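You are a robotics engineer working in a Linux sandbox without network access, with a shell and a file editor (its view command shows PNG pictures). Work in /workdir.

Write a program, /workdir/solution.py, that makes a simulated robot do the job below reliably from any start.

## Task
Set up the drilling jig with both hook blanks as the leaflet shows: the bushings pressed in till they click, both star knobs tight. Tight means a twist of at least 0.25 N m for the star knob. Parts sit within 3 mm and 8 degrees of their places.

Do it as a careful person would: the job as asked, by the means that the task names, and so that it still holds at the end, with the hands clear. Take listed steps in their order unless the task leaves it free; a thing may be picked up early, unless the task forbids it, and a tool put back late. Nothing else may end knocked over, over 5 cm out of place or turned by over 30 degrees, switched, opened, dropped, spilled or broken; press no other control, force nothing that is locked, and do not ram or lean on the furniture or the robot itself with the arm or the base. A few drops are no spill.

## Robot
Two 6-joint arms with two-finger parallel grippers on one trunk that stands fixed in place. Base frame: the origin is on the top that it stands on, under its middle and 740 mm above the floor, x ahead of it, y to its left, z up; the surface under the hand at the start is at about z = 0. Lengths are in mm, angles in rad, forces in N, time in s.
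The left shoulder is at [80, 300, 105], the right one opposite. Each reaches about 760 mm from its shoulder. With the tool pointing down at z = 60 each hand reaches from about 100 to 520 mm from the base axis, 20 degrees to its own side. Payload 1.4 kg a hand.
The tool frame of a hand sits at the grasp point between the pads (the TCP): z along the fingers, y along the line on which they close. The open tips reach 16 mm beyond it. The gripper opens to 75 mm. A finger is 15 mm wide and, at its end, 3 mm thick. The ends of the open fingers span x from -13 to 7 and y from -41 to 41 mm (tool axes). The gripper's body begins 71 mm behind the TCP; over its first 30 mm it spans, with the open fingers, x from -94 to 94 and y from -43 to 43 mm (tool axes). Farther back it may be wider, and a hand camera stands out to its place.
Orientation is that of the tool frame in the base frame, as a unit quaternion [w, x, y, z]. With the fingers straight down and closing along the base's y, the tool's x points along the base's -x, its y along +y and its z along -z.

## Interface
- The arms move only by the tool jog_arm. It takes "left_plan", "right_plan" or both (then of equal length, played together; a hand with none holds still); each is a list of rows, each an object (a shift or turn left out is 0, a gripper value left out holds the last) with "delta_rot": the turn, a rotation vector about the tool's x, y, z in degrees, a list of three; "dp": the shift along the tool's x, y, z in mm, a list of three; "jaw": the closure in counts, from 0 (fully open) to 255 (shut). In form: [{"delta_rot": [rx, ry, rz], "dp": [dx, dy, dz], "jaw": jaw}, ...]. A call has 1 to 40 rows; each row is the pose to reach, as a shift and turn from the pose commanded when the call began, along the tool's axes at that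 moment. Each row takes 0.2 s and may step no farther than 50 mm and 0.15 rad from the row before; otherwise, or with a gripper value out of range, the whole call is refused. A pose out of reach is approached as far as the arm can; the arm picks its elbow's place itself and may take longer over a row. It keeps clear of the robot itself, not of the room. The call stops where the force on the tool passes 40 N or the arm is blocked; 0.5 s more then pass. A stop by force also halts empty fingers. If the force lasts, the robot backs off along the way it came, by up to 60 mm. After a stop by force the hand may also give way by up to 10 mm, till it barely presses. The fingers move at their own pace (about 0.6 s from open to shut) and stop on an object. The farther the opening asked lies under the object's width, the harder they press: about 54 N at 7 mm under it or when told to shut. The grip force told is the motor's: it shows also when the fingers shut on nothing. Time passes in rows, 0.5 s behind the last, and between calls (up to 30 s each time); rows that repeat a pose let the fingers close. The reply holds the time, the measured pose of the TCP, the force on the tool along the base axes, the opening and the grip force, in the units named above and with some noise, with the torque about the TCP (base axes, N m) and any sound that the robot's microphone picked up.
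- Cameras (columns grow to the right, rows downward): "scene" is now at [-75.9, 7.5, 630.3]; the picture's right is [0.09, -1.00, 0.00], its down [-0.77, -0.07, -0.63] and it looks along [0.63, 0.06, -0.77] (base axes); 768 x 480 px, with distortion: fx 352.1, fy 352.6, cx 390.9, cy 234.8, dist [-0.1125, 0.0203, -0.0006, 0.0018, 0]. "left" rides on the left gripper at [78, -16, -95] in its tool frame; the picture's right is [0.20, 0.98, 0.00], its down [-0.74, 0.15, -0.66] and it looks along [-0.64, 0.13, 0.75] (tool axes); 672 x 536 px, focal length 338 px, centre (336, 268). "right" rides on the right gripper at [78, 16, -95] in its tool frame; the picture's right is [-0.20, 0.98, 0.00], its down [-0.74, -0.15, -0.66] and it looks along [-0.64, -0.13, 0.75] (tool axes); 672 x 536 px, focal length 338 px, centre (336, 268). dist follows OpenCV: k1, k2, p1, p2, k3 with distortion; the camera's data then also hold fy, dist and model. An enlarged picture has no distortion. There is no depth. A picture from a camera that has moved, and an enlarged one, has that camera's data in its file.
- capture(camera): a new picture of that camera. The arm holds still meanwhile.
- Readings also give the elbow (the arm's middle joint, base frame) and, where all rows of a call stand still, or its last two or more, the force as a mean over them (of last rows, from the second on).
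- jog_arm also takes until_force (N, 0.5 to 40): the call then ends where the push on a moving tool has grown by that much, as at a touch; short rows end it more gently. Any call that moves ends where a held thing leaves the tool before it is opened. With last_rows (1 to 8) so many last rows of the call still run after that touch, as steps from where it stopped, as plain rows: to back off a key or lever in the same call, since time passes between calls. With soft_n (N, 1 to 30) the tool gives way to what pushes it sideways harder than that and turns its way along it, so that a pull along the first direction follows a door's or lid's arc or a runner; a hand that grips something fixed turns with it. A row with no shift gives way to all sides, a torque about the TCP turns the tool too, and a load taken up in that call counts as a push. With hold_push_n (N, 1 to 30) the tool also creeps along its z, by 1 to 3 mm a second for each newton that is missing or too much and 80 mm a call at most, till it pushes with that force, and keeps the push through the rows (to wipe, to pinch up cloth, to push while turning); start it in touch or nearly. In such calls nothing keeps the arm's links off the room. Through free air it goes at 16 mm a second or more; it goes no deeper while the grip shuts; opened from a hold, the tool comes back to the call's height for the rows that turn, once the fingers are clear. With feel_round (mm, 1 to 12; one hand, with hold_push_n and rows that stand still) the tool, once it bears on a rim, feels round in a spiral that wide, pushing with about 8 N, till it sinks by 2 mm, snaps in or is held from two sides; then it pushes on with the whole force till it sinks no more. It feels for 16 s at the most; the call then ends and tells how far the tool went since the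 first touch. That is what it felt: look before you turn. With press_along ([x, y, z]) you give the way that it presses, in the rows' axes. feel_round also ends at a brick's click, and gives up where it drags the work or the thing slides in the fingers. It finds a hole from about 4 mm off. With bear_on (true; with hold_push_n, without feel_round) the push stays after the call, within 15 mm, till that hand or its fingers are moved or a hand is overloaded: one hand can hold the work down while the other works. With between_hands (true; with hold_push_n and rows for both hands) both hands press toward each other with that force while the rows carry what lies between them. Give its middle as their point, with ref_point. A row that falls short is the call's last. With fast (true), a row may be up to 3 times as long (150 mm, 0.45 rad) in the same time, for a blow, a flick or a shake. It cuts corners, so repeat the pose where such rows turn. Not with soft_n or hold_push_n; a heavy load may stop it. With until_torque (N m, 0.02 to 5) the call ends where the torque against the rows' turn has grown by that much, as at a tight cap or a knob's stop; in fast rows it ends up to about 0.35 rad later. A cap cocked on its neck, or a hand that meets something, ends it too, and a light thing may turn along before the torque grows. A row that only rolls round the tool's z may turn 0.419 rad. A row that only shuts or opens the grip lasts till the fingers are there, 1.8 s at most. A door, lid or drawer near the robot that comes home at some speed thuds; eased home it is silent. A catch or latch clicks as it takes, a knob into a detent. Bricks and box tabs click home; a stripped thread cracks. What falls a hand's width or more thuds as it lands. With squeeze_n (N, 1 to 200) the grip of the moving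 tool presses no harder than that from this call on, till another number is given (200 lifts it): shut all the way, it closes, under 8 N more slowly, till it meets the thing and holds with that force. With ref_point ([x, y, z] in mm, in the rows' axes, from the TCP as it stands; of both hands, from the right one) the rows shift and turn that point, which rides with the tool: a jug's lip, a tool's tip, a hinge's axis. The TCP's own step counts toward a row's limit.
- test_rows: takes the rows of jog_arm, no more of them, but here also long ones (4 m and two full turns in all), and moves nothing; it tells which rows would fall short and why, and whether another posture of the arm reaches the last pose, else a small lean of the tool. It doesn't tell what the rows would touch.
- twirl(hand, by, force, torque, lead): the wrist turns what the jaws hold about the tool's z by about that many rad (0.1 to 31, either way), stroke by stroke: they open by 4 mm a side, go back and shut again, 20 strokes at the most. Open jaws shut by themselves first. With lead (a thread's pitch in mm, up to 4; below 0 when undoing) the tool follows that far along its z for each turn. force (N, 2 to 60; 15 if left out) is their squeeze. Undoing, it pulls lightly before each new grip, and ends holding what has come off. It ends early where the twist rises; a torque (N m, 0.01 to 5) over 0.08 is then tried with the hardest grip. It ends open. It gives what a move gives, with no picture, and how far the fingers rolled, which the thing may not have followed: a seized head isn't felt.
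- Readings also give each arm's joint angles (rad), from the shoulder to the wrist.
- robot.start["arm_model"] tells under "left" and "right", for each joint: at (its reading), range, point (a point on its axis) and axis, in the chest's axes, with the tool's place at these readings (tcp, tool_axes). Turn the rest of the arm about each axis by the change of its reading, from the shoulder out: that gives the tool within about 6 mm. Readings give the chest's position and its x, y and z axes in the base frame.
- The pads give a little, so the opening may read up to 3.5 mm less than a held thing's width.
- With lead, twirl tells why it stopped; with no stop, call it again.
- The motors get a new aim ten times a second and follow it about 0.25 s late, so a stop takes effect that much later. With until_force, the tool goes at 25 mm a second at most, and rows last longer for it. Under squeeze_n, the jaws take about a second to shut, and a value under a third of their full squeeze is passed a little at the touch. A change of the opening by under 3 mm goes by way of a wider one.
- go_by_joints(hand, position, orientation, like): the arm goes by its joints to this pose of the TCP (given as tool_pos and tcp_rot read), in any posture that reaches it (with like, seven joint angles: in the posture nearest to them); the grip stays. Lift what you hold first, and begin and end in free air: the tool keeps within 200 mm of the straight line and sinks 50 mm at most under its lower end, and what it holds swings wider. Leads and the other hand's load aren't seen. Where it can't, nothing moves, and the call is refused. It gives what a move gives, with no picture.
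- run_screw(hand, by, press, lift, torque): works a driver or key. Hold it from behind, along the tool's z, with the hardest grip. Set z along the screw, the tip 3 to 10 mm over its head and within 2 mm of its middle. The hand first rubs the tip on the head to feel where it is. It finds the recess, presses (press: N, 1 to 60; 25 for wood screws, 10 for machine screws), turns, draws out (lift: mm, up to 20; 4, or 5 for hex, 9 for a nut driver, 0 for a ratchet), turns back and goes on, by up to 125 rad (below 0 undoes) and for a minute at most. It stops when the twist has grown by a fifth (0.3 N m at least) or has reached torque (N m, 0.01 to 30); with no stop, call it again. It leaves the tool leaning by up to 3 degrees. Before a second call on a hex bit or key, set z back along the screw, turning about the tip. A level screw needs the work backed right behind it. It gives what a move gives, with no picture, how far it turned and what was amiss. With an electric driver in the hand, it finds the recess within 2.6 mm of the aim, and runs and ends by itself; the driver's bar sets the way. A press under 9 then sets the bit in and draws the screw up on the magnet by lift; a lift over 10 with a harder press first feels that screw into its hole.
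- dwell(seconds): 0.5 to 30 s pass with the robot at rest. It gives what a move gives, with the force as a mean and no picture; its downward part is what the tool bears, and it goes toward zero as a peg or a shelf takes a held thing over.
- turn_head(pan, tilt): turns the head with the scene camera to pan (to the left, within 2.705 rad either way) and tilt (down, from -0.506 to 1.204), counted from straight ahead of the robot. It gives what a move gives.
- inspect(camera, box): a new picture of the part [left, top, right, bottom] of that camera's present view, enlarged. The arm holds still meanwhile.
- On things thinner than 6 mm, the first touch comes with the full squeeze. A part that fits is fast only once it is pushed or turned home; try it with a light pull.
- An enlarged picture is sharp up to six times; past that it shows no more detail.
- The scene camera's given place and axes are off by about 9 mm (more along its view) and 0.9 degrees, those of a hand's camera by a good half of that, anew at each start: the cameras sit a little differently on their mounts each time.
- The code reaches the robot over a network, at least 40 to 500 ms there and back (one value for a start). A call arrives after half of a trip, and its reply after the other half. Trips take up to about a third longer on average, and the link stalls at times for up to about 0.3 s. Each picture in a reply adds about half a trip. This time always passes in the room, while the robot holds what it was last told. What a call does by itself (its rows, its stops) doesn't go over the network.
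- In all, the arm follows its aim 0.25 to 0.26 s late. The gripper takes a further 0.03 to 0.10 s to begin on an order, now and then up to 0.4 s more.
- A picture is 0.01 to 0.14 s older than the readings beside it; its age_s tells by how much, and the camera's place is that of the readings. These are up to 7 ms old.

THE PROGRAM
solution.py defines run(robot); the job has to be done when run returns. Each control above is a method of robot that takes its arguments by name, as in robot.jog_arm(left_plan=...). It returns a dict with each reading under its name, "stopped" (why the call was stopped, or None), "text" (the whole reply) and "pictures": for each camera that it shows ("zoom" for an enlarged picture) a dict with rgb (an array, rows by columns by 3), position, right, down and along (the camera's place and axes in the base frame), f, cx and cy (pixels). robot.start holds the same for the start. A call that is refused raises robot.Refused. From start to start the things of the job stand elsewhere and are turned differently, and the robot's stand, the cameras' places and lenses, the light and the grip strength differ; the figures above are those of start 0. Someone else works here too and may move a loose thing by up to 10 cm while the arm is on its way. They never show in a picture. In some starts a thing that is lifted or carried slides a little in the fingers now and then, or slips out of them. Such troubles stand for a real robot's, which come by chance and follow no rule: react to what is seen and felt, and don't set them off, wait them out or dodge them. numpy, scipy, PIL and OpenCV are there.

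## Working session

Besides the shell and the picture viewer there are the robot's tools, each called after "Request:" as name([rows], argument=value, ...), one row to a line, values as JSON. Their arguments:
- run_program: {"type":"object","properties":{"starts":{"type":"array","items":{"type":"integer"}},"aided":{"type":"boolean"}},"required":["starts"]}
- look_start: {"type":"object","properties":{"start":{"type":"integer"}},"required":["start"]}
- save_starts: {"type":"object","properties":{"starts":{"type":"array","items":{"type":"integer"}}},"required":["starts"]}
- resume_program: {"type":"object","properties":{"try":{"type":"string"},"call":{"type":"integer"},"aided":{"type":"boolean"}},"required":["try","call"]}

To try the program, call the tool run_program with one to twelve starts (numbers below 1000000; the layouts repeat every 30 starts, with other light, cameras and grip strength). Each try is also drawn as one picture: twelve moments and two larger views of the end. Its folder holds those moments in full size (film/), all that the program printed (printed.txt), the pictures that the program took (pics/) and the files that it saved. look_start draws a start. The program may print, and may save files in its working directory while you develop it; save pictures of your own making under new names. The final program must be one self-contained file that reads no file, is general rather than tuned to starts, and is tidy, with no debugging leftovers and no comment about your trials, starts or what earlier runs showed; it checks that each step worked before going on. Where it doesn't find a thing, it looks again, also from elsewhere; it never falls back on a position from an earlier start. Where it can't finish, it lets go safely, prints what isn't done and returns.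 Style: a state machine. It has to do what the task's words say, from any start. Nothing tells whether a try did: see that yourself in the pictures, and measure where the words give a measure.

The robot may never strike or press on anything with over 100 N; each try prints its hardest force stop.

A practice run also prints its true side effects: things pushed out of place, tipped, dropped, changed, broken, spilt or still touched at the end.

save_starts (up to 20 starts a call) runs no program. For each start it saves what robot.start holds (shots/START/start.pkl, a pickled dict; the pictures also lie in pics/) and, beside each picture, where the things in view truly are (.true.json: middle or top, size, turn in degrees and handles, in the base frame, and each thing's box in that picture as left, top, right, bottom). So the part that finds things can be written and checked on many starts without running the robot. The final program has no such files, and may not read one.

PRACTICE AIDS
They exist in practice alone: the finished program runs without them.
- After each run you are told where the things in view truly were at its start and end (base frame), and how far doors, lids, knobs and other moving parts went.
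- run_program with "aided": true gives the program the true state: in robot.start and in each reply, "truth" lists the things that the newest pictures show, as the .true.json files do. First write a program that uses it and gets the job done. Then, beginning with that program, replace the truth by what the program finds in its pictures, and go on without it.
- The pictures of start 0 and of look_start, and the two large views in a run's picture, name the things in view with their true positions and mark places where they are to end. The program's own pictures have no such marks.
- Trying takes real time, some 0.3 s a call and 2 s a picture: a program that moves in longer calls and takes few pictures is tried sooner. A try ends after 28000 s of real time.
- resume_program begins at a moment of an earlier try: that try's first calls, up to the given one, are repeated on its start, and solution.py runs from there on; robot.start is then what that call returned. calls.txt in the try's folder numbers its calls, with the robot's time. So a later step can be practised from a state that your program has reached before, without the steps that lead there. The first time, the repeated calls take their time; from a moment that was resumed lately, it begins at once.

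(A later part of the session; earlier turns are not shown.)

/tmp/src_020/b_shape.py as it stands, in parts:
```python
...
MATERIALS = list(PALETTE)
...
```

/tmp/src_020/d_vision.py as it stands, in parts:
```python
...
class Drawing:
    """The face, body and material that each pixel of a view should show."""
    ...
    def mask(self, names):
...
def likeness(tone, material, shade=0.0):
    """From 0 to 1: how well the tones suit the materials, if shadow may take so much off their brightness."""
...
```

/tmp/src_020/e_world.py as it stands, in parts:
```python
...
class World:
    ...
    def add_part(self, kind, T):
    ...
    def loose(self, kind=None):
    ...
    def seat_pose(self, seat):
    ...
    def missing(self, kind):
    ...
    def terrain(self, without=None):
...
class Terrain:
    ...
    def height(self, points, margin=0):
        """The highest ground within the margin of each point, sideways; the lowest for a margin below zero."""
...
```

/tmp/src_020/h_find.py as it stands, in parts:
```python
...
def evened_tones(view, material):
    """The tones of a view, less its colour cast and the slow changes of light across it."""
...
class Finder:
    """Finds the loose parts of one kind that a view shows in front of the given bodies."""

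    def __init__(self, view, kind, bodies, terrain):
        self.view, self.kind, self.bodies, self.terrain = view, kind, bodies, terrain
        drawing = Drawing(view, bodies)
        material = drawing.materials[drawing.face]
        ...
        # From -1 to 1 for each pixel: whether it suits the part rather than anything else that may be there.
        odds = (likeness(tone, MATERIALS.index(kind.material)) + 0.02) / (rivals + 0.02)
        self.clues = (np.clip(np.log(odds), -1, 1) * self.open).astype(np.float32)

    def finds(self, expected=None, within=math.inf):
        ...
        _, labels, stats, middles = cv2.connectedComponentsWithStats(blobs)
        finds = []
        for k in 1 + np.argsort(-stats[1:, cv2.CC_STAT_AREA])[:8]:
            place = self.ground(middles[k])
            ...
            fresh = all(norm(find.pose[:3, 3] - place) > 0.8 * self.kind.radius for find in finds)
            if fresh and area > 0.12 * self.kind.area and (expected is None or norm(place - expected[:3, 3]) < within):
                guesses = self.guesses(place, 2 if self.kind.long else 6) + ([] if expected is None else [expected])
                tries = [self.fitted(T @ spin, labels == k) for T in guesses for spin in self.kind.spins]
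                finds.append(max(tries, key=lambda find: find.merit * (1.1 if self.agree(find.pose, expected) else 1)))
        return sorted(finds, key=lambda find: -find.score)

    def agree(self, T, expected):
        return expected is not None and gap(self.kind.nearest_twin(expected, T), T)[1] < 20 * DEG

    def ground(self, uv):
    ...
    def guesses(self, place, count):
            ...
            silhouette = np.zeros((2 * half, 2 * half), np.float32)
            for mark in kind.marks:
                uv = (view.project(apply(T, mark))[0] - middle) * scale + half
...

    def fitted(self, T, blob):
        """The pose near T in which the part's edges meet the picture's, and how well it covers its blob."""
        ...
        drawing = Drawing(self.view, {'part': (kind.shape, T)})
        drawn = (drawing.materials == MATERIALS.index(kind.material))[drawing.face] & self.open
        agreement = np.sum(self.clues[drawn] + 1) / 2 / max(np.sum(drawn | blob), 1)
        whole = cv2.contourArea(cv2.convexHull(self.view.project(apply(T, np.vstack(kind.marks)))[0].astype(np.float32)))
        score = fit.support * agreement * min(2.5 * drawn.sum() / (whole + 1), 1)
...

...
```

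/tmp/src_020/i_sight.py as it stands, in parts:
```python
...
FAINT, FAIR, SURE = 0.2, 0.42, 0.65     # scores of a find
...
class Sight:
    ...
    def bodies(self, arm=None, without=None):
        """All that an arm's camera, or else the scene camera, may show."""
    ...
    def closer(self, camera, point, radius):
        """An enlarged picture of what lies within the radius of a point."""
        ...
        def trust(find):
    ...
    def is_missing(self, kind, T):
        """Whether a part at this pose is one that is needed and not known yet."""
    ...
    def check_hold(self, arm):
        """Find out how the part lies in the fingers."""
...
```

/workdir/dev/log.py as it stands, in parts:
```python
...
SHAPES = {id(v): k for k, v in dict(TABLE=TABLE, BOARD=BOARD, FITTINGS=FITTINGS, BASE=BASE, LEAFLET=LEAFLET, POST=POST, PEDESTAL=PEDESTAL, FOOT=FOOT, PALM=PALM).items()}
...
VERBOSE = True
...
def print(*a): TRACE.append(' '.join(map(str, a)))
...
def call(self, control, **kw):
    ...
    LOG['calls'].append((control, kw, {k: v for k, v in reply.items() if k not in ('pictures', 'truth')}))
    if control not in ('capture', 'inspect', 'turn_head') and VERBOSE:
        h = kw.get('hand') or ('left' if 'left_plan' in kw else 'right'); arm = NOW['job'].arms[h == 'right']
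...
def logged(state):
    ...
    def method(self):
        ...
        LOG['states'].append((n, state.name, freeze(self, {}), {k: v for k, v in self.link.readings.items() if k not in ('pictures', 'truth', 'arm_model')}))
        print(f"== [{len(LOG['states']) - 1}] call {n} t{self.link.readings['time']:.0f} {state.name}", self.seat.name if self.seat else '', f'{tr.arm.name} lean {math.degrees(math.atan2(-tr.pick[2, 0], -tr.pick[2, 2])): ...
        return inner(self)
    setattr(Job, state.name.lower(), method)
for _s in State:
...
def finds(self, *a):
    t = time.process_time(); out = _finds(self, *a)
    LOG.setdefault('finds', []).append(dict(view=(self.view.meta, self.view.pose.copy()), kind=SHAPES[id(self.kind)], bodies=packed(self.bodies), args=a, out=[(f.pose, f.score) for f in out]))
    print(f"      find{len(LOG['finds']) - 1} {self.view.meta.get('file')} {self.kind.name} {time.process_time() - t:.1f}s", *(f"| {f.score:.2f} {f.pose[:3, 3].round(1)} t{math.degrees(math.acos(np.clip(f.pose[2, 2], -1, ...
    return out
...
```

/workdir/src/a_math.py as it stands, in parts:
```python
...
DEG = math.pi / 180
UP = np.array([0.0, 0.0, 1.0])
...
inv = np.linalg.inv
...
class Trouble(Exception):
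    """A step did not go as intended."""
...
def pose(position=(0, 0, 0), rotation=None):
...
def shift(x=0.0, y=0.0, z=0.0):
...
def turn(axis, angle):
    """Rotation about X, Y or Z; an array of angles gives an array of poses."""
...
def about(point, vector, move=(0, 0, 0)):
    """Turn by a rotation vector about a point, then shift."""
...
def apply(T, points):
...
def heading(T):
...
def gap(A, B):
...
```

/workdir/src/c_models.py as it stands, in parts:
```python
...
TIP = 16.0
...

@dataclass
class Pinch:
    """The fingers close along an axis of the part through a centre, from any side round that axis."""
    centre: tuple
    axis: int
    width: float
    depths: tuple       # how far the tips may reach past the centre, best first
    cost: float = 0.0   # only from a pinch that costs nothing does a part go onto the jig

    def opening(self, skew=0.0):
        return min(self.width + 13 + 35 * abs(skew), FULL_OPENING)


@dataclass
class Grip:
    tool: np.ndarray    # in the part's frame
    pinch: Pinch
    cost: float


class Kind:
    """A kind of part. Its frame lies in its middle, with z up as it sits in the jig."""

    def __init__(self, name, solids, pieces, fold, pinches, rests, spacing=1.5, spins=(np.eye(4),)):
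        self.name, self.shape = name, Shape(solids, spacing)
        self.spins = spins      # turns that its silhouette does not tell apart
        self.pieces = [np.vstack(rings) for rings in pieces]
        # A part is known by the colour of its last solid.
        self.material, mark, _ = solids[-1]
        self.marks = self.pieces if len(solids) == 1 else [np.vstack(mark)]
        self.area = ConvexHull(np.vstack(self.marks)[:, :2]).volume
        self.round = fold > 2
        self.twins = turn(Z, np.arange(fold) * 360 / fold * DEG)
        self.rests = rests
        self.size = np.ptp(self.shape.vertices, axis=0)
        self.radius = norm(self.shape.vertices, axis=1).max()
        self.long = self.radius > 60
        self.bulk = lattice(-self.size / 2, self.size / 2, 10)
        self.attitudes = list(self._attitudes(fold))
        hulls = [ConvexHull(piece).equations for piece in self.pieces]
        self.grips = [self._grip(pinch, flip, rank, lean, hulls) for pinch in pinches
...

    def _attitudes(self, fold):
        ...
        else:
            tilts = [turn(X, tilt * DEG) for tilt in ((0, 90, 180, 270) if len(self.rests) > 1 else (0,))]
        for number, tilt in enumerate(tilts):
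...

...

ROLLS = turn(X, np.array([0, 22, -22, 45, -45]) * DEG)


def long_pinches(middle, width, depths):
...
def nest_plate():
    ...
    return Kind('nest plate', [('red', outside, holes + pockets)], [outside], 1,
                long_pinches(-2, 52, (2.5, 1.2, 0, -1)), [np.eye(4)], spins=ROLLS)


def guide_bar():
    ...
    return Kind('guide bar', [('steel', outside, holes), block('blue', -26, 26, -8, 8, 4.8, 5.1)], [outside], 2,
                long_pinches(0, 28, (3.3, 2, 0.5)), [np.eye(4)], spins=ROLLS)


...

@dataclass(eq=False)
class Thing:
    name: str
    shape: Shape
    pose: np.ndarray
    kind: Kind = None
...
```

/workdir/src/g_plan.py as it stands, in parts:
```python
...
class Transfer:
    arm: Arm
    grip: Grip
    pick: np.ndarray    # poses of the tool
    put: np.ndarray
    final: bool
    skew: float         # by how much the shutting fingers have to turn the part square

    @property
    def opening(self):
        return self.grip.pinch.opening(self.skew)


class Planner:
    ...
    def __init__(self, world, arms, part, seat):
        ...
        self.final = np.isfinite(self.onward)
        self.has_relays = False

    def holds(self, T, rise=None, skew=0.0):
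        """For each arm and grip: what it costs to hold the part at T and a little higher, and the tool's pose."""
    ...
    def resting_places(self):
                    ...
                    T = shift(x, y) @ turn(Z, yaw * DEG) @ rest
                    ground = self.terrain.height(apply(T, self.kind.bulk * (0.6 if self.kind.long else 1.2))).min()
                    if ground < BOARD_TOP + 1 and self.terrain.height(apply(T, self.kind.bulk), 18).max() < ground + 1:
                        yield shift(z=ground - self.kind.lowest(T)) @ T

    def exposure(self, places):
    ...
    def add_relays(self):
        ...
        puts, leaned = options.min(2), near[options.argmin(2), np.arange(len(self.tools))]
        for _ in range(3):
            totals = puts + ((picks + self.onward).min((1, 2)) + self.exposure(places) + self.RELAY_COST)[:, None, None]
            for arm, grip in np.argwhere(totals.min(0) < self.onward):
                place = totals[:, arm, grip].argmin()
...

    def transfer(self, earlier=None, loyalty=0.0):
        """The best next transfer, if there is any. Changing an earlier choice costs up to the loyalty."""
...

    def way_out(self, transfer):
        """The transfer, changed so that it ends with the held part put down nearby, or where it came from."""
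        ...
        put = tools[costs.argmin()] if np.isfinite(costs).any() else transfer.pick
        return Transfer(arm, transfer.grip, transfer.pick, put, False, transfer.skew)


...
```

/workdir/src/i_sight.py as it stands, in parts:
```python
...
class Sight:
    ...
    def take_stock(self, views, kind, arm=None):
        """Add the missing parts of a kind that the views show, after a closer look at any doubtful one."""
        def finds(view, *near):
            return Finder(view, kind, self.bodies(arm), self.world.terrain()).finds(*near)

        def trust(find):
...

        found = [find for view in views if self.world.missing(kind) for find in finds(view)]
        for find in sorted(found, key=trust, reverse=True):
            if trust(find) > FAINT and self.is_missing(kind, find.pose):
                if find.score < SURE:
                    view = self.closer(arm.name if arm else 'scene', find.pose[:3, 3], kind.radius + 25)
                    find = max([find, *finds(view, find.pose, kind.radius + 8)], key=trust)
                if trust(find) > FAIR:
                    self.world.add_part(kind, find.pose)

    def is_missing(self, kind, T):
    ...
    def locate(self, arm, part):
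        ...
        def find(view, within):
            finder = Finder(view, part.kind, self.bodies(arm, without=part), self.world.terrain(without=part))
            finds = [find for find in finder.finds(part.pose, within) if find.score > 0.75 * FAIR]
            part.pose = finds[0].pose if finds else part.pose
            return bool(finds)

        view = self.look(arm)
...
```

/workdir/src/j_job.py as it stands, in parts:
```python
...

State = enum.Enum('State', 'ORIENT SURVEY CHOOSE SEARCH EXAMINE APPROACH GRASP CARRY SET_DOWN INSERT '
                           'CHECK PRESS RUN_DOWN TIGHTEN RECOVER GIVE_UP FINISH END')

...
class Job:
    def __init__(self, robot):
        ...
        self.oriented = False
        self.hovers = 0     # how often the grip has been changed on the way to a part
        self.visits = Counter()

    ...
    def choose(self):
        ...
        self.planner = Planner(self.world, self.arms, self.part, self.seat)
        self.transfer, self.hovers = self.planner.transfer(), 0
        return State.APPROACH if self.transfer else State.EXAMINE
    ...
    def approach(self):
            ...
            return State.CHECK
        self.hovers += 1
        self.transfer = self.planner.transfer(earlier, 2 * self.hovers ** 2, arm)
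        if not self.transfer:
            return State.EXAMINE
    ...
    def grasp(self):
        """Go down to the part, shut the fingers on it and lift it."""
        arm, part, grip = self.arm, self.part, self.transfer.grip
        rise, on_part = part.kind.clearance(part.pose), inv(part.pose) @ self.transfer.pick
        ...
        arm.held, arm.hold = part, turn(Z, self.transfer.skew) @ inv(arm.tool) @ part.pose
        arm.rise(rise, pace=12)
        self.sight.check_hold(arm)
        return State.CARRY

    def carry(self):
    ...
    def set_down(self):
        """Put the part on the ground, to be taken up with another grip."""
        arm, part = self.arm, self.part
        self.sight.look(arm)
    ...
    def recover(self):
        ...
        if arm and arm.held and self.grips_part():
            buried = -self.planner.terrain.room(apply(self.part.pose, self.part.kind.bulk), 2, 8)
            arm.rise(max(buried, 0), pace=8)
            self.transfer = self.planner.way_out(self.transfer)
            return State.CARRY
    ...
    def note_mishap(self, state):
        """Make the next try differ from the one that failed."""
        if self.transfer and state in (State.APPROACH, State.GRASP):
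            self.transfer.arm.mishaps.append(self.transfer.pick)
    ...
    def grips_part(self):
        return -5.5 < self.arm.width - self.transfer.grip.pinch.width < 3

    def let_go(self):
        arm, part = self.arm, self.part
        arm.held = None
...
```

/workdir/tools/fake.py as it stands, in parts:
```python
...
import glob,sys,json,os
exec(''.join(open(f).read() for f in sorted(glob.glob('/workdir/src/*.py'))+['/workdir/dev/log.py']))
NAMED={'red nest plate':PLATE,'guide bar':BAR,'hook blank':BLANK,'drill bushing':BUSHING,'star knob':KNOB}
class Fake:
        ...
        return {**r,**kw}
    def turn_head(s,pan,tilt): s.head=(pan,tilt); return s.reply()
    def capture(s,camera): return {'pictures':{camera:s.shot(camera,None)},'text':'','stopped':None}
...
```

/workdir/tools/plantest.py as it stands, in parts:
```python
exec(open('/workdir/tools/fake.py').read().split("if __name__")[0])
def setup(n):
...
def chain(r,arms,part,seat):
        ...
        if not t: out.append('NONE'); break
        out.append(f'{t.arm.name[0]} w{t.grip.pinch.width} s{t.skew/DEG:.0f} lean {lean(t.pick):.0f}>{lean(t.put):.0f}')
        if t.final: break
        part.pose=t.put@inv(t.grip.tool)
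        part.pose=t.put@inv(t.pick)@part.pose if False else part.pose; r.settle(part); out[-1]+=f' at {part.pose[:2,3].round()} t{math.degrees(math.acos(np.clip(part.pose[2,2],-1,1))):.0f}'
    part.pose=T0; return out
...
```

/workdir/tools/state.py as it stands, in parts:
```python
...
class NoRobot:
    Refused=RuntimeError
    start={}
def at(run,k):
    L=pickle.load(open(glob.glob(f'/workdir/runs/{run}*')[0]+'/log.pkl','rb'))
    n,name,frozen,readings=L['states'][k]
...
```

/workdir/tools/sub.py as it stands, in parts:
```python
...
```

```bash
cd /workdir; python - <<'E'
exec(open('tools/sub.py').read())
sub('src/c_models.py',
('''        # A part is known by the colour of its last solid.
        self.material, mark, _ = solids[-1]
        self.marks = self.pieces if len(solids) == 1 else [np.vstack(mark)]
        self.area = ConvexHull(np.vstack(self.marks)[:, :2]).volume
''','''        # A part is known by the colour of its last solid; where that does not show, by its body's.
        self.material = solids[-1][0]
        self.marks = {self.material: [np.vstack(solids[-1][1])], solids[0][0]: self.pieces}
'''),
("for tilt in ((0, 90, 180, 270) if len(self.rests) > 1 else (0,))]","for tilt in ((0, 90, 270) if self.long else (0, 90, 180, 270))]"),
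('''ROLLS = turn(X, np.array([0, 22, -22, 45, -45]) * DEG)
''','''ROLLS = turn(X, np.array([0, 22, -22, 45, -45]) * DEG)
LONG_RESTS = turn(X, np.array([0, 90, 180]) * DEG)
'''),
("(2.5, 1.2, 0, -1)), [np.eye(4)], spins=ROLLS)","(2.5, 1.2, 0, -1)), LONG_RESTS, spins=ROLLS)"),
("(3.3, 2, 0.5)), [np.eye(4)], spins=ROLLS)","(3.3, 2, 0.5)), LONG_RESTS, spins=ROLLS)"),
('''

@dataclass(eq=False)
class Thing:
''','''

@dataclass
class Turning:
    """A way to turn a long part face up on the spot: the tool's path, and the part's poses before and after."""
    pinch: Pinch
    tools: np.ndarray
    start: np.ndarray
    end: np.ndarray


def end_over_end(kind, lean, depth):
    """One end is raised past the upright; as it is lowered again, the ground makes the part pivot in the fingers."""
    length, width, thickness = kind.size
    angles, past = np.arange(0, 181, 12) * DEG, 120 * DEG
    foot, span = np.interp(angles, (0, past), (-length / 2, length / 2)), length - 12
    heights = (span + 8) * np.sin(angles) + thickness / 2 * (np.abs(np.cos(angles)) - 1) + 1.5 * (angles > 0)
    pinches = np.array([shift(x, 0, z) for x, z in zip(foot + span * np.cos(angles), heights)])
    leans = np.interp(angles, (0, past, math.pi), (-lean, past - lean, lean))
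    tools = pinches @ turn(Y, math.pi - leans) @ shift(z=depth - TIP)
    return Turning(Pinch(pinches[0, :3, 3], Y, width, (depth,)), tools, turn(X, math.pi), turn(Z, math.pi))


def off_its_edge(kind, lean):
    """A part that stands on its edge is tipped till it falls flat by itself."""
    _, width, thickness = kind.size
    pinch, edge = Pinch((0, 0, width / 2 - 6), Z, thickness, (6,)), np.array([0, thickness, -width]) / 2
    tool = pose(pinch.centre) @ turn(Y, math.pi + lean) @ shift(z=6 - TIP)
    tools = np.array([about(edge, (-angle * DEG, 0, 0), UP * angle / 20) @ tool for angle in range(0, 41, 10)])
    return Turning(pinch, tools, turn(X, 90 * DEG), shift(0, (thickness + width) / 2, (thickness - width) / 2))


def turnings(kind):
    ways = [end_over_end(kind, lean * DEG, kind.size[Z] / 2 - short) for lean in (45, 30, 15) for short in (1.5, 3, 4.5)]
    ways += [off_its_edge(kind, lean * DEG) for lean in (0, 20, -20, 40, -40)]
    halves = turn(Z, np.array([0, math.pi]))
    return [Turning(way.pinch, way.tools @ hand, way.start @ part, way.end @ part) for way in ways for hand in halves for part in halves]


TURNINGS = {kind: turnings(kind) for kind in KINDS if kind.long}


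@dataclass(eq=False)
class Thing:
'''))
sub('src/g_plan.py',
('''    skew: float         # by how much the shutting fingers have to turn the part square

    @property
    def opening(self):
        return self.grip.pinch.opening(self.skew)
''','''    skew: float = 0.0   # by how much the shutting fingers have to turn the part square
    turning: Turning = None

    @property
    def opening(self):
        return self.pinch.opening(self.skew)
'''),
('''    grip: Grip
    pick:''','''    pinch: Pinch
    pick:'''),
('''                    ground = self.terrain.height(apply(T, self.kind.bulk * (0.6 if self.kind.long else 1.2))).min()
                    if ground < BOARD_TOP + 1 and self.terrain.height(apply(T, self.kind.bulk), 18).max() < ground + 1:
                        yield shift(z=ground - self.kind.lowest(T)) @ T
''','''                    if (ground := self.free_ground(T, 18)) is not None:
                        yield shift(z=ground - self.kind.lowest(T)) @ T

    def free_ground(self, T, margin):
        """The height of the board or the table under a pose, unless something lies within the margin."""
        ground = self.terrain.height(apply(T, self.kind.bulk * (0.6 if self.kind.long else 1.2))).min()
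        free = ground < BOARD_TOP + 1 and self.terrain.height(apply(T, self.kind.bulk), margin).max() < ground + 1
        return ground if free else None

    def turn_up(self, T, earlier=None):
        """The cost of turning a long part face up where it lies at T, and the transfer that does it."""
        ways = [way for way in TURNINGS.get(self.kind, ()) if way.start[Z, :3] @ T[Z, :3] > 0.998]
        if not ways or self.free_ground(T, 6) is None:
            return math.inf, None
        spots = np.array([pose(T[:3, 3]) @ turn(Z, heading(T @ inv(way.start))) for way in ways])
        tools = spots[:, None] @ np.array([way.tools for way in ways])
        strains = [self.strain(arm, tools.reshape(-1, 4, 4), 20, ways[0].pinch.opening()) for arm in self.arms]
        costs = np.reshape(strains, (len(self.arms), len(ways), -1)).max(2) - [0.6 * way.pinch.depths[0] for way in ways]
        for arm, cost in zip(self.arms, costs):
            cost[np.abs(np.diff(arm.solve(tools), axis=1)).max((1, 2)) > 0.7] = math.inf
            cost += self.disloyalty(arm, tools[:, 0], earlier)
        arm, best = np.unravel_index(costs.argmin(), costs.shape)
        way, spot = ways[best], spots[best]
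        turning = Turning(way.pinch, tools[best], spot @ way.start, spot @ way.end)
        return costs.min() + self.RELAY_COST, Transfer(self.arms[arm], way.pinch, *tools[best, [0, -1]], False, turning=turning)

    def disloyalty(self, arm, picks, earlier):
        """A cost for changing an earlier choice, which grows each time."""
        if not earlier:
            return 0.0
        return 2 * self.choices ** 2 * (np.minimum(gap(picks, earlier.pick)[1], 0.6) if arm is earlier.arm else 1)
'''),
('''        self.has_relays = False

''','''        self.has_relays, self.choices = False, 0

'''),
('''        for _ in range(3):
            totals = puts + ((picks + self.onward).min((1, 2)) + self.exposure(places) + self.RELAY_COST)[:, None, None]
''','''        turns = np.array([self.turn_up(T)[0] for T in places])
        for _ in range(3):
            remainders = np.minimum((picks + self.onward).min((1, 2)), turns) + self.exposure(places) + self.RELAY_COST
            totals = puts + remainders[:, None, None]
'''))
s=open('src/g_plan.py').read()
a=s.index('    def transfer(self, earlier=None'); b=s.index('    def way_out(')
s=s[:a]+'''    def transfer(self, earlier=None):
        """The best next transfer, if there is any. If it is for the hand that hovers, the robot has allowed it."""
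        rise = shift(z=self.kind.clearance(self.part.pose))
        while (best := self.best_transfer(earlier)) and earlier and best.arm is earlier.arm:
            if all(best.arm.is_allowed(best.arm.solve(tool)) for tool in (best.pick, rise @ best.pick)):
                break
        self.choices += 1
        return best

    def best_transfer(self, earlier):
        costs, picks = map(np.array, zip(*(self.holds(self.part.pose, skew=skew) for skew in self.SKEWS)))
        costs += 55 * np.abs(self.SKEWS)[:, None, None]
        for number, arm in enumerate(self.arms):
            costs[:, number] += self.disloyalty(arm, picks[:, number], earlier)
        cost, turning = self.turn_up(self.part.pose, earlier)
        if np.isfinite(cost):
            return turning
        if (costs + self.onward).min() > self.RELAY_COST + 2 and not self.has_relays:
            self.add_relays()
        costs += self.onward
        if not np.isfinite(costs).any():
            return None
        skew, arm, grip = best = np.unravel_index(costs.argmin(), costs.shape)
        return Transfer(self.arms[arm], self.kind.grips[grip].pinch, picks[best], self.puts[arm, grip],
                        bool(self.final[arm, grip]), self.SKEWS[skew])

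'''+s[b:]
s=s.replace('Transfer(arm, transfer.grip, transfer.pick','Transfer(arm, transfer.pinch, transfer.pick')
s=s.replace("strains = [self.strain(arm, tools.reshape(-1, 4, 4), 20, ways[0].pinch.opening())","strains = [self.strain(arm, tools.reshape(-1, 4, 4), self.kind.clearance(T), ways[0].pinch.opening())")
open('src/g_plan.py','w').write(s)

sub('src/h_find.py',
('''    """Finds the loose parts of one kind that a view shows in front of the given bodies."""

    def __init__(self, view, kind, bodies, terrain):
        self.view, self.kind, self.bodies, self.terrain = view, kind, bodies, terrain
''','''    """Finds, by a colour of theirs, the loose parts of one kind that a view shows in front of the given bodies."""

    def __init__(self, view, kind, colour, bodies, terrain):
        self.view, self.kind, self.bodies, self.terrain = view, kind, bodies, terrain
        self.colour, self.marks = MATERIALS.index(colour), kind.marks[colour]
'''),
("odds = (likeness(tone, MATERIALS.index(kind.material)) + 0.02)","odds = (likeness(tone, self.colour) + 0.02)"),
('''        finds = []
        for k in''','''        finds, least_area = [], 0.12 * ConvexHull(np.vstack(self.marks)[:, :2]).volume
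        for k in'''),
("area > 0.12 * self.kind.area and","area > least_area and"),
('''                tries = [self.fitted(T @ spin, labels == k) for T in guesses for spin in self.kind.spins]
                finds.append(max(tries, key=lambda find: find.merit * (1.1 if self.agree(find.pose, expected) else 1)))
        return sorted(finds, key=lambda find: -find.score)

    def agree(self, T, expected):
        return expected is not None and gap(self.kind.nearest_twin(expected, T), T)[1] < 20 * DEG
''','''                find = self.best([self.fitted(T @ spin, labels == k) for T in guesses for spin in self.kind.spins], expected)
                flips = (X, Y, Z) if self.kind.long else ()
                finds.append(self.best([find, *(self.fitted(find.pose @ turn(axis, math.pi), labels == k) for axis in flips)], expected))
        return sorted(finds, key=lambda find: -find.score)

    def best(self, finds, expected):
        def agrees(T):
            return expected is not None and gap(self.kind.nearest_twin(expected, T), T)[1] < 20 * DEG

        return max(finds, key=lambda find: find.merit * (1.1 if agrees(find.pose) and not self.kind.long else 1))
'''),
("for mark in kind.marks:","for mark in self.marks:"),
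("(drawing.materials == MATERIALS.index(kind.material))","(drawing.materials == self.colour)"),
("np.vstack(kind.marks)","np.vstack(self.marks)"))
sub('src/i_sight.py',
('''        def finds(view, *near):
            return Finder(view, kind, self.bodies(arm), self.world.terrain()).finds(*near)
''','''        def finds(view, colour, *near):
            return Finder(view, kind, colour, self.bodies(arm), self.world.terrain()).finds(*near)
'''),
('''        found = [find for view in views if self.world.missing(kind) for find in finds(view)]
        for find in sorted(found, key=trust, reverse=True):
            if trust(find) > FAINT and self.is_missing(kind, find.pose):
                if find.score < SURE:
                    view = self.closer(arm.name if arm else 'scene', find.pose[:3, 3], kind.radius + 25)
                    find = max([find, *finds(view, find.pose, kind.radius + 8)], key=trust)
                if trust(find) > FAIR:
                    self.world.add_part(kind, find.pose)
''','''        for colour in kind.marks:
            found = [find for view in views if self.world.missing(kind) for find in finds(view, colour)]
            for find in sorted(found, key=trust, reverse=True):
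                if trust(find) > FAINT and self.is_missing(kind, find.pose):
                    if find.score < SURE:
                        view = self.closer(arm.name if arm else 'scene', find.pose[:3, 3], kind.radius + 25)
                        find = max([find, *finds(view, colour, find.pose, kind.radius + 8)], key=trust)
                    if trust(find) > FAIR:
                        self.world.add_part(kind, find.pose)
'''),
('''            finder = Finder(view, part.kind, self.bodies(arm, without=part), self.world.terrain(without=part))
            finds = [find for find in finder.finds(part.pose, within) if find.score > 0.75 * FAIR]
            part.pose = finds[0].pose if finds else part.pose
            return bool(finds)
''','''            for colour in part.kind.marks:
                finder = Finder(view, part.kind, colour, self.bodies(arm, without=part), self.world.terrain(without=part))
                if (finds := finder.finds(part.pose, within)) and finds[0].score > 0.75 * FAIR:
                    part.pose = finds[0].pose
                    return True
            return False
'''))
sub('src/j_job.py',
("APPROACH GRASP CARRY SET_DOWN INSERT '\n                           'CHECK","APPROACH GRASP TURN_OVER CARRY SET_DOWN '\n                           'INSERT CHECK"),
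("        self.hovers = 0     # how often the grip has been changed on the way to a part\n",""),
("self.transfer, self.hovers = self.planner.transfer(), 0","self.transfer = self.planner.transfer()"),
('''        self.hovers += 1
        self.transfer = self.planner.transfer(earlier, 2 * self.hovers ** 2, arm)
''','''        self.transfer = self.planner.transfer(earlier)
'''),
("arm, part, grip = self.arm, self.part, self.transfer.grip","arm, part = self.arm, self.part"),
('''        arm.rise(rise, pace=12)
        self.sight.check_hold(arm)
        return State.CARRY
''','''        if self.transfer.turning:
            return State.TURN_OVER
        arm.rise(max(rise, self.depth_of_part()), pace=12)
        self.sight.check_hold(arm)
        return State.CARRY

    def turn_over(self):
        """Turn a long part face up where it lies."""
        arm, turning = self.arm, self.transfer.turning
        for lift in (0, 4, 8):
            nearest = gap(turning.tools, arm.tool)[0].argmin()
            ahead = turning.tools[min(nearest + 1, len(turning.tools) - 1):]
            if not (arm.glide(*(shift(z=lift) @ ahead), pace=15, may_touch=True) and self.grips_part()):
                break
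        if not self.grips_part():
            raise Trouble(f'the {self.part.kind.name} has left the fingers')
        self.part.pose = turning.end
        self.let_go()
        return State.CHOOSE
'''),
('''            buried = -self.planner.terrain.room(apply(self.part.pose, self.part.kind.bulk), 2, 8)
            arm.rise(max(buried, 0), pace=8)
''','''            arm.rise(max(self.depth_of_part(), 0), pace=8)
'''),
("if self.transfer and state in (State.APPROACH, State.GRASP):","if self.transfer and state in (State.APPROACH, State.GRASP, State.TURN_OVER):"),
("self.transfer.grip.pinch.width < 3","self.transfer.pinch.width < 3"),
('''    def let_go(self):
''','''    def depth_of_part(self):
        """How far the part has to rise to be clear of all that is round it."""
        return -self.planner.terrain.room(apply(self.part.pose, self.part.kind.bulk), 2, 8)

    def let_go(self):
'''))
sub('dev/log.py',
("if control not in ('capture', 'inspect', 'turn_head') and VERBOSE:","if control == 'test_rows': print(f'    #{n} test', reply['text'][:60], '...', reply['text'][-70:])\n    elif control not in ('capture', 'inspect', 'turn_head') and VERBOSE:"),
("pinch {tr.grip.pinch.centre} {tr.grip.pinch.axis} final {tr.final}","pinch {tr.pinch.centre} {tr.pinch.axis} final {tr.final} turning {bool(tr.turning)}"),
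("        return inner(self)\n","        try: return inner(self)\n        except Exception as e:\n            if not isinstance(e, Trouble): print('BUG', traceback.format_exc()[-900:].replace('\\n', '\\n   '))\n            raise\n"),
("kind=SHAPES[id(self.kind)],","kind=SHAPES[id(self.kind)], colour=MATERIALS[self.colour],"),
("{self.kind.name} {time.process_time() - t:.1f}s","{self.kind.name} {MATERIALS[self.colour]} {time.process_time() - t:.1f}s"))
sub('tools/fake.py',("    def turn_head(s","    def test_rows(s,**kw): return {'text':'every row is in reach','stopped':None}\n    def turn_head(s"))
sub('tools/state.py',("    start={}\n","    start={}\n    def test_rows(s,**kw): return {'text':'every row is in reach','stopped':None}\n"))
sub('tools/plantest.py',("t.grip.pinch","t.pinch"),("        part.pose=t.put@inv(t.grip.tool)\n        part.pose=t.put@inv(t.pick)@part.pose if False else part.pose;","        part.pose=t.turning.end if t.turning else t.put@turn(Z,t.skew)@inv(t.pick)@part.pose; out[-1]+=' TURN'*bool(t.turning)\n       "))
E
grep -n "Finder(" tools/*.py dev/*.py | cut -c1-200; cat tools/finds.py; python tools/build.py dev/log.py
```

```text
tools/att.py:10:            if v.inside(v.project(c)[0],30): F=F or Finder(v,kind,bodies,Terrain(bodies)); cases.append((r[5:]+' survey',F,c,o['tilt']))
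tools/finds.py:5:    return Finder(v,kind,bodies,Terrain({n:b for n,b in bodies.items() if 'finger' not in n and 'limb' not in n})),f
tools/survey.py:8:        F=Finder(v,kind,bodies,Terrain(bodies))
# usage: finds.py RUN:k ...   re-runs logged finds, crops with overlay -> /tmp/m.png
exec(open('/workdir/tools/dev.py').read())
def finder_of(L,k):
    f=L['finds'][k]; v=view_of(L,*f['view']); bodies=unpacked(f['bodies']); kind=eval(f['kind'])
    return Finder(v,kind,bodies,Terrain({n:b for n,b in bodies.items() if 'finger' not in n and 'limb' not in n})),f
def crop(v,kind,T,bodies=None,size=220):
    uv,d=v.project(T[:3,3]); sc=size/(2.9*kind.radius*v.f/d)
    im=overlay(v,{**bodies,'p':(kind.shape,T)},['p'],sc=sc) if bodies is not None else cv2.resize(np.clip(v.rgb[...,::-1]*1.3,0,255).astype(np.uint8),None,fx=sc,fy=sc,interpolation=cv2.INTER_CUBIC)
    return cv2.getRectSubPix(im,(size,size),tuple(float(a) for a in uv*sc))
def tilt(T): return math.degrees(math.acos(np.clip(T[2,2],-1,1)))
if __name__=='__main__':
    ims=[]; logs={}
    for a in sys.argv[1:]:
        r,k=a.split(':'); L=logs.get(r) or logs.setdefault(r,load(r)); F,f=finder_of(L,int(k)); t=time.time(); a0=f['args']; out=F.finds(*((pose(a0[0]),a0[1]) if a0 and np.ndim(a0[0])==1 else a0))
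        print(a,f'{time.time()-t:.1f}s',[(round(o.score,2),o.pose[:3,3].round(1),round(tilt(o.pose))) for o in out])
        if out: ims+=[crop(F.view,F.kind,out[0].pose),crop(F.view,F.kind,out[0].pose,F.bodies)]
    grid(ims,6,'/tmp/m.png')
2263 lines
```

```bash
cd /workdir; export OMP_NUM_THREADS=1; python - <<'E'
exec(open('tools/sub.py').read())
sub('tools/finds.py',("Finder(v,kind,bodies,","Finder(v,kind,f.get('colour',kind.material),bodies,"))
sub('tools/att.py',("Finder(v,kind,bodies,","Finder(v,kind,kind.material,bodies,"))
sub('tools/survey.py',("Finder(v,kind,bodies,","Finder(v,kind,kind.material,bodies,"))
E
cat > /tmp/flips.py <<'E'
exec(open('/workdir/tools/finds.py').read().split("if __name__")[0])
_best=Finder.best; last=[]
def best(self,finds,e):
    if len(finds)==4: last.append([(round(float(f.merit),2),round(float(f.score),2),round(tilt(f.pose))) for f in finds])
    return _best(self,finds,e)
Finder.best=best
for r in sys.argv[1:]:
    L=load(r)
    for k,f in enumerate(L.get('finds',[])):
        if f['kind'] in('PLATE','BAR') and f['out'] and f['out'][0][1]>.25:
            F,_=finder_of(L,k); last.clear(); t=time.time(); out=F.finds(*f['args'])
            print(r,k,f['kind'],f['view'][0]['file'],f'{time.time()-t:.1f}s was {f["out"][0][1]:.2f} t{tilt(f["out"][0][0]):.0f} now t{tilt(out[0].pose):.0f} d{gap(F.kind.nearest_twin(f["out"][0][0],out[0].pose),out[0].pose)[1]/DEG:.0f}',max(last))
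E
(python /tmp/flips.py 020_start7 020_start1 020_start2 020_start3 020_start5 > /tmp/a.txt 2>&1 &) ; python /tmp/flips.py 020_start6 020_start16 020_start18 020_start19 > /tmp/b.txt 2>&1; sleep 45; cat /tmp/a.txt /tmp/b.txt
```

```text
020_start7 0 PLATE 018_zoom.png 1.0s was 0.89 t0 now t0 d0 [(0.77, 0.89, 0), (0.41, 0.45, 180), (0.5, 0.62, 180), (0.38, 0.45, 0)]
020_start7 1 PLATE 019_zoom.png 1.1s was 0.91 t0 now t0 d0 [(0.78, 0.91, 0), (0.41, 0.45, 180), (0.5, 0.64, 180), (0.38, 0.46, 0)]
020_start7 7 BAR 019_zoom.png 1.2s was 0.92 t0 now t0 d0 [(0.88, 0.92, 0), (0.0, 0.0, 180), (0.0, 0.0, 180), (0.87, 0.92, 0)]
020_start7 8 BAR 020_zoom.png 1.1s was 0.92 t0 now t0 d0 [(0.87, 0.92, 0), (0.0, 0.0, 180), (0.0, 0.0, 180), (0.87, 0.93, 0)]
020_start7 15 PLATE 022_left.png 2.1s was 0.35 t0 now t0 d0 [(0.44, 0.35, 0), (0.23, 0.17, 180), (0.25, 0.23, 180), (0.2, 0.17, 0)]
020_start7 16 PLATE 035_zoom.png 0.8s was 0.34 t0 now t158 d180 [(0.52, 0.68, 23), (0.42, 0.59, 158), (0.69, 0.88, 158), (0.47, 0.65, 22)]
020_start7 17 PLATE 036_zoom.png 1.1s was 0.72 t22 now t158 d180 [(0.25, 0.31, 11), (0.71, 0.92, 158), (0.42, 0.59, 158), (0.54, 0.72, 22)]
020_start7 18 PLATE 037_zoom.png 0.9s was 0.68 t22 now t158 d179 [(0.37, 0.36, 22), (0.72, 0.9, 158), (0.42, 0.56, 158), (0.53, 0.69, 22)]
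020_start7 23 BAR 036_zoom.png 1.1s was 0.93 t0 now t0 d0 [(0.88, 0.93, 0), (0.0, 0.0, 180), (0.0, 0.0, 180), (0.88, 0.92, 0)]
020_start7 24 BAR 037_zoom.png 1.1s was 0.93 t0 now t0 d0 [(0.88, 0.93, 0), (0.0, 0.0, 180), (0.0, 0.0, 180), (0.88, 0.93, 0)]
020_start7 31 PLATE 040_right.png 2.6s was 0.56 t22 now t157 d180 [(0.43, 0.56, 22), (0.3, 0.41, 157), (0.66, 0.82, 157), (0.3, 0.4, 23)]
020_start7 32 PLATE 059_right.png 1.9s was 0.36 t0 now t180 d180 [(0.34, 0.36, 0), (0.26, 0.27, 180), (0.62, 0.6, 180), (0.31, 0.28, 0)]
020_start2 0 PLATE 018_zoom.png 1.0s was 0.85 t0 now t0 d0 [(0.75, 0.85, 0), (0.4, 0.42, 180), (0.49, 0.58, 180), (0.38, 0.42, 0)]
020_start2 1 PLATE 019_zoom.png 1.1s was 0.85 t0 now t0 d0 [(0.77, 0.83, 0), (0.41, 0.43, 180), (0.5, 0.6, 180), (0.36, 0.39, 0)]
020_start2 7 BAR 019_zoom.png 1.1s was 0.96 t0 now t0 d0 [(0.89, 0.96, 0), (0.0, 0.0, 180), (0.0, 0.0, 180), (0.89, 0.96, 0)]
020_start2 8 BAR 020_zoom.png 1.0s was 0.95 t0 now t0 d0 [(0.88, 0.95, 0), (0.0, 0.0, 180), (0.0, 0.0, 180), (0.89, 0.94, 0)]
020_start2 15 PLATE 023_right.png 1.8s was 0.76 t0 now t0 d0 [(0.68, 0.76, 0), (0.27, 0.35, 180), (0.36, 0.44, 180), (0.31, 0.37, 0)]
020_start2 20 BAR 098_right.png 2.0s was 0.94 t0 now t0 d0 [(0.83, 0.94, 0), (0.0, 0.0, 180), (0.0, 0.0, 180), (0.83, 0.95, 0)]
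020_start3 0 PLATE 018_zoom.png 1.0s was 0.76 t0 now t0 d0 [(0.75, 0.76, 0), (0.4, 0.39, 180), (0.51, 0.59, 180), (0.38, 0.39, 0)]
020_start3 1 PLATE 019_zoom.png 1.1s was 0.78 t0 now t0 d0 [(0.76, 0.78, 0), (0.4, 0.4, 180), (0.5, 0.58, 180), (0.38, 0.4, 0)]
020_start3 7 BAR 019_zoom.png 1.1s was 0.92 t0 now t0 d0 [(0.88, 0.92, 0), (0.0, 0.0, 180), (0.0, 0.0, 180), (0.75, 0.85, 13)]
020_start3 8 BAR 020_zoom.png 1.0s was 0.94 t0 now t0 d0 [(0.89, 0.94, 0), (0.0, 0.0, 180), (0.0, 0.0, 180), (0.87, 0.91, 0)]
020_start3 15 PLATE 022_left.png 1.7s was 0.52 t0 now t0 d0 [(0.53, 0.52, 0), (0.26, 0.23, 180), (0.29, 0.31, 180), (0.23, 0.23, 0)]
020_start3 24 BAR 078_zoom.png 1.1s was 0.92 t0 now t0 d0 [(0.88, 0.92, 0), (0.0, 0.0, 180), (0.0, 0.0, 180), (0.87, 0.91, 0)]
020_start3 25 BAR 079_zoom.png 1.1s was 0.91 t0 now t0 d0 [(0.88, 0.91, 0), (0.0, 0.0, 180), (0.0, 0.0, 180), (0.86, 0.9, 0)]
020_start3 36 BAR 125_right.png 2.0s was 0.96 t0 now t0 d0 [(0.83, 0.96, 0), (0.0, 0.0, 180), (0.0, 0.0, 180), (0.83, 0.96, 0)]
020_start5 0 PLATE 018_zoom.png 0.9s was 0.72 t0 now t0 d0 [(0.7, 0.72, 0), (0.41, 0.43, 180), (0.5, 0.6, 180), (0.35, 0.36, 0)]
020_start5 1 PLATE 019_zoom.png 1.0s was 0.75 t0 now t0 d0 [(0.72, 0.75, 0), (0.42, 0.43, 180), (0.5, 0.59, 180), (0.36, 0.36, 0)]
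020_start5 7 BAR 019_zoom.png 1.1s was 0.92 t0 now t0 d0 [(0.87, 0.92, 0), (0.0, 0.0, 180), (0.0, 0.0, 180), (0.86, 0.89, 0)]
020_start5 8 BAR 020_zoom.png 1.0s was 0.96 t0 now t0 d0 [(0.88, 0.96, 0), (0.0, 0.0, 180), (0.0, 0.0, 180), (0.86, 0.92, 0)]
020_start5 15 PLATE 022_left.png 1.5s was 0.43 t0 now t0 d0 [(0.48, 0.43, 0), (0.23, 0.18, 180), (0.25, 0.25, 180), (0.2, 0.18, 0)]
020_start5 22 BAR 122_right.png 1.8s was 0.94 t0 now t0 d0 [(0.8, 0.94, 0), (0.0, 0.0, 180), (0.0, 0.0, 180), (0.79, 0.92, 0)]
020_start6 0 PLATE 018_zoom.png 1.0s was 0.77 t0 now t0 d0 [(0.73, 0.77, 0), (0.41, 0.43, 180), (0.5, 0.59, 180), (0.35, 0.35, 0)]
020_start6 1 PLATE 019_zoom.png 1.1s was 0.76 t0 now t0 d0 [(0.74, 0.76, 0), (0.42, 0.45, 180), (0.51, 0.61, 180), (0.36, 0.35, 0)]
020_start6 8 BAR 019_zoom.png 1.2s was 0.92 t0 now t0 d0 [(0.87, 0.92, 0), (0.0, 0.0, 180), (0.0, 0.0, 180), (0.87, 0.92, 0)]
020_start6 9 BAR 020_zoom.png 1.1s was 0.90 t0 now t0 d0 [(0.85, 0.9, 0), (0.0, 0.0, 180), (0.0, 0.0, 180), (0.87, 0.93, 0)]
020_start6 16 PLATE 023_left.png 1.8s was 0.52 t0 now t0 d0 [(0.54, 0.52, 0), (0.26, 0.22, 180), (0.28, 0.28, 180), (0.23, 0.22, 0)]
020_start6 21 BAR 102_right.png 1.9s was 0.95 t0 now t0 d0 [(0.83, 0.95, 0), (0.0, 0.0, 180), (0.0, 0.0, 180), (0.82, 0.95, 0)]
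020_start16 0 PLATE 020_zoom.png 1.0s was 0.81 t0 now t0 d0 [(0.73, 0.81, 0), (0.41, 0.45, 180), (0.51, 0.63, 180), (0.39, 0.45, 0)]
020_start16 1 PLATE 021_zoom.png 1.1s was 0.78 t0 now t0 d0 [(0.71, 0.78, 0), (0.42, 0.48, 180), (0.5, 0.61, 180), (0.39, 0.45, 0)]
020_start16 7 BAR 021_zoom.png 1.2s was 0.90 t0 now t0 d0 [(0.85, 0.9, 0), (0.0, 0.0, 180), (0.0, 0.0, 180), (0.85, 0.93, 0)]
020_start16 8 BAR 022_zoom.png 1.1s was 0.91 t0 now t0 d0 [(0.85, 0.91, 0), (0.0, 0.0, 180), (0.0, 0.0, 180), (0.85, 0.91, 0)]
020_start16 15 PLATE 024_left.png 1.8s was 0.57 t0 now t0 d0 [(0.57, 0.57, 0), (0.26, 0.23, 180), (0.3, 0.3, 180), (0.23, 0.22, 0)]
020_start16 24 BAR 139_right.png 2.2s was 0.93 t0 now t0 d0 [(0.8, 0.93, 0), (0.0, 0.0, 180), (0.0, 0.0, 180), (0.8, 0.93, 0)]
020_start18 0 PLATE 018_zoom.png 1.1s was 0.77 t0 now t0 d0 [(0.75, 0.77, 0), (0.4, 0.39, 180), (0.5, 0.57, 180), (0.37, 0.37, 0)]
020_start18 1 PLATE 019_zoom.png 1.1s was 0.76 t0 now t0 d0 [(0.74, 0.76, 0), (0.41, 0.41, 180), (0.5, 0.58, 180), (0.37, 0.37, 0)]
020_start18 7 BAR 019_zoom.png 1.2s was 0.94 t0 now t0 d0 [(0.89, 0.95, 0), (0.0, 0.0, 180), (0.0, 0.0, 180), (0.89, 0.94, 0)]
020_start18 8 BAR 020_zoom.png 1.0s was 0.93 t0 now t0 d0 [(0.87, 0.93, 0), (0.0, 0.0, 180), (0.0, 0.0, 180), (0.88, 0.93, 0)]
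020_start18 16 PLATE 023_left.png 1.8s was 0.74 t0 now t0 d0 [(0.65, 0.74, 0), (0.28, 0.3, 180), (0.31, 0.38, 180), (0.26, 0.3, 0)]
020_start18 23 BAR 115_right.png 2.2s was 0.93 t0 now t0 d0 [(0.81, 0.93, 0), (0.0, 0.0, 180), (0.0, 0.0, 180), (0.8, 0.93, 0)]
020_start19 0 PLATE 018_zoom.png 1.0s was 0.86 t0 now t0 d0 [(0.76, 0.86, 0), (0.45, 0.51, 180), (0.49, 0.63, 180), (0.43, 0.55, 0)]
020_start19 1 PLATE 019_zoom.png 1.0s was 0.88 t0 now t0 d0 [(0.77, 0.88, 0), (0.45, 0.52, 180), (0.5, 0.65, 180), (0.44, 0.57, 0)]
020_start19 7 BAR 019_zoom.png 1.1s was 0.97 t0 now t0 d0 [(0.88, 0.97, 0), (0.0, 0.0, 180), (0.0, 0.0, 180), (0.86, 0.95, 0)]
020_start19 8 BAR 020_zoom.png 1.0s was 0.95 t0 now t0 d0 [(0.86, 0.95, 0), (0.0, 0.0, 180), (0.0, 0.0, 180), (0.86, 0.94, 0)]
020_start19 15 PLATE 022_left.png 1.6s was 0.72 t0 now t0 d0 [(0.65, 0.72, 0), (0.29, 0.29, 180), (0.33, 0.39, 180), (0.27, 0.31, 0)]
020_start19 20 BAR 101_left.png 1.9s was 0.98 t0 now t0 d0 [(0.85, 0.98, 0), (0.0, 0.0, 180), (0.0, 0.0, 180), (0.84, 0.98, 0)]
```

```bash
cd /workdir; export OMP_NUM_THREADS=1; cat > /tmp/cl.py <<'E'
exec(open('/workdir/tools/finds.py').read().split("if __name__")[0])
ims=[]
for a in sys.argv[1:]:
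    r,k=a.split(':'); L=load(r); F,f=finder_of(L,int(k)); T=f['out'][0][0]
    ims+=[np.clip(F.view.rgb[...,::-1],0,255).astype(np.uint8),cv2.cvtColor(((F.clues+1)*127).astype(np.uint8),cv2.COLOR_GRAY2BGR)]
    d=Drawing(F.view,{**F.bodies,'part':(F.kind.shape,T)}); m=d.mask(['part']); D0=Drawing(F.view,F.bodies); tone=evened_tones(F.view,D0.materials[D0.face])
    print(a,np.percentile(tone[m],[10,50,90],axis=0).T.round(2).tolist())
grid(ims,4,'/tmp/m.png',.5)
E
python /tmp/cl.py 020_start7:15 020_start5:15 020_start3:15 020_start2:15
```

```text
020_start7:15 [[3.88, 4.44, 4.69], [0.46, 0.67, 0.79], [-0.12, -0.08, -0.05]]
020_start5:15 [[3.94, 4.37, 4.66], [0.41, 0.67, 0.75], [-0.12, -0.08, -0.06]]
020_start3:15 [[3.93, 4.3, 4.63], [0.42, 0.61, 0.77], [-0.12, -0.08, -0.05]]
020_start2:15 [[3.93, 4.49, 4.66], [0.32, 0.47, 0.54], [-0.1, -0.01, 0.04]]
```

View /tmp/m.png

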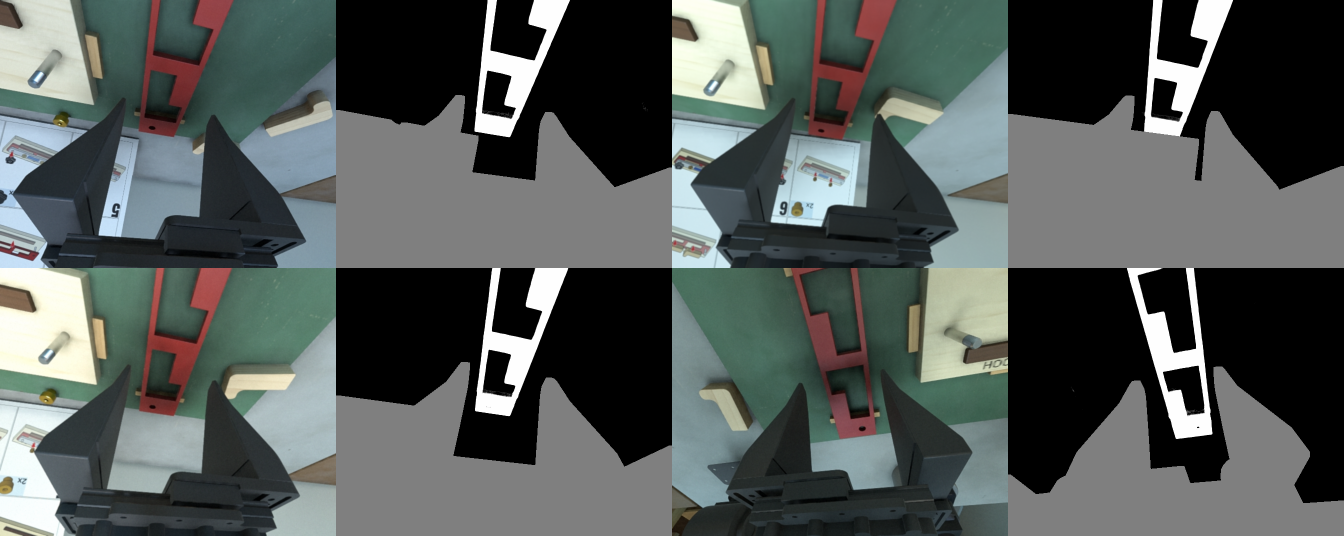

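```bash
cd /workdir; export OMP_NUM_THREADS=1; cat > tools/fliptest.py <<'E'
exec(open('/workdir/tools/plantest.py').read().split("if __name__")[0])
for n in map(int,sys.argv[1:]):
    r,arms=setup(n); w=r.w; rng=np.random.default_rng(n)
    for seat in w.seats[:4]:
        parts=w.loose(seat.kind)
        if not parts: continue
        part=parts[0]
        if seat.kind.long:
            for roll in (180,180,90):
                for _ in range(200):
                    T=shift(rng.uniform(-120,60),(1 if seat.kind is PLATE else -1)*rng.uniform(130,300))@turn(Z,rng.uniform(0,6.3))@turn(X,roll*DEG)
                    ter=w.terrain(part)
                    if ter.height(apply(T,seat.kind.bulk),3).max()<23: break
                part.pose=shift(z=-ter.room(apply(T,seat.kind.shape.points),0,0))@T
                t=time.time(); c=chain(r,arms,part,seat)
                say(n,seat.name,roll,part.pose[:3,3].round(),f'y{heading(part.pose)/DEG:.0f}',c,f'{time.time()-t:.1f}s')
        part.pose=w.seat_pose(seat); seat.part=part
E
(python tools/fliptest.py 0 1 2 > /tmp/a.txt 2>&1 &) ; timeout 500 python tools/fliptest.py 3 4 5 > /tmp/b.txt 2>&1; sleep 20; cat /tmp/a.txt /tmp/b.txt | cut -c1-260
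```

```text
Traceback (most recent call last):
  File "/workdir/tools/fliptest.py", line 1, in <module>
    exec(open('/workdir/tools/plantest.py').read().split("if __name__")[0])
    ~~~~^^^^^^^^^^^^^^^^^^^^^^^^^^^^^^^^^^^^^^^^^^^^^^^^^^^^^^^^^^^^^^^^^^^
  File "<string>", line 1
    exec(open('/workdir/tools/fake.py').read().split("
                                                     ^
SyntaxError: unterminated string literal (detected at line 1)
Traceback (most recent call last):
  File "/workdir/tools/fliptest.py", line 1, in <module>
    exec(open('/workdir/tools/plantest.py').read().split("if __name__")[0])
    ~~~~^^^^^^^^^^^^^^^^^^^^^^^^^^^^^^^^^^^^^^^^^^^^^^^^^^^^^^^^^^^^^^^^^^^
  File "<string>", line 1
    exec(open('/workdir/tools/fake.py').read().split("
                                                     ^
SyntaxError: unterminated string literal (detected at line 1)
```

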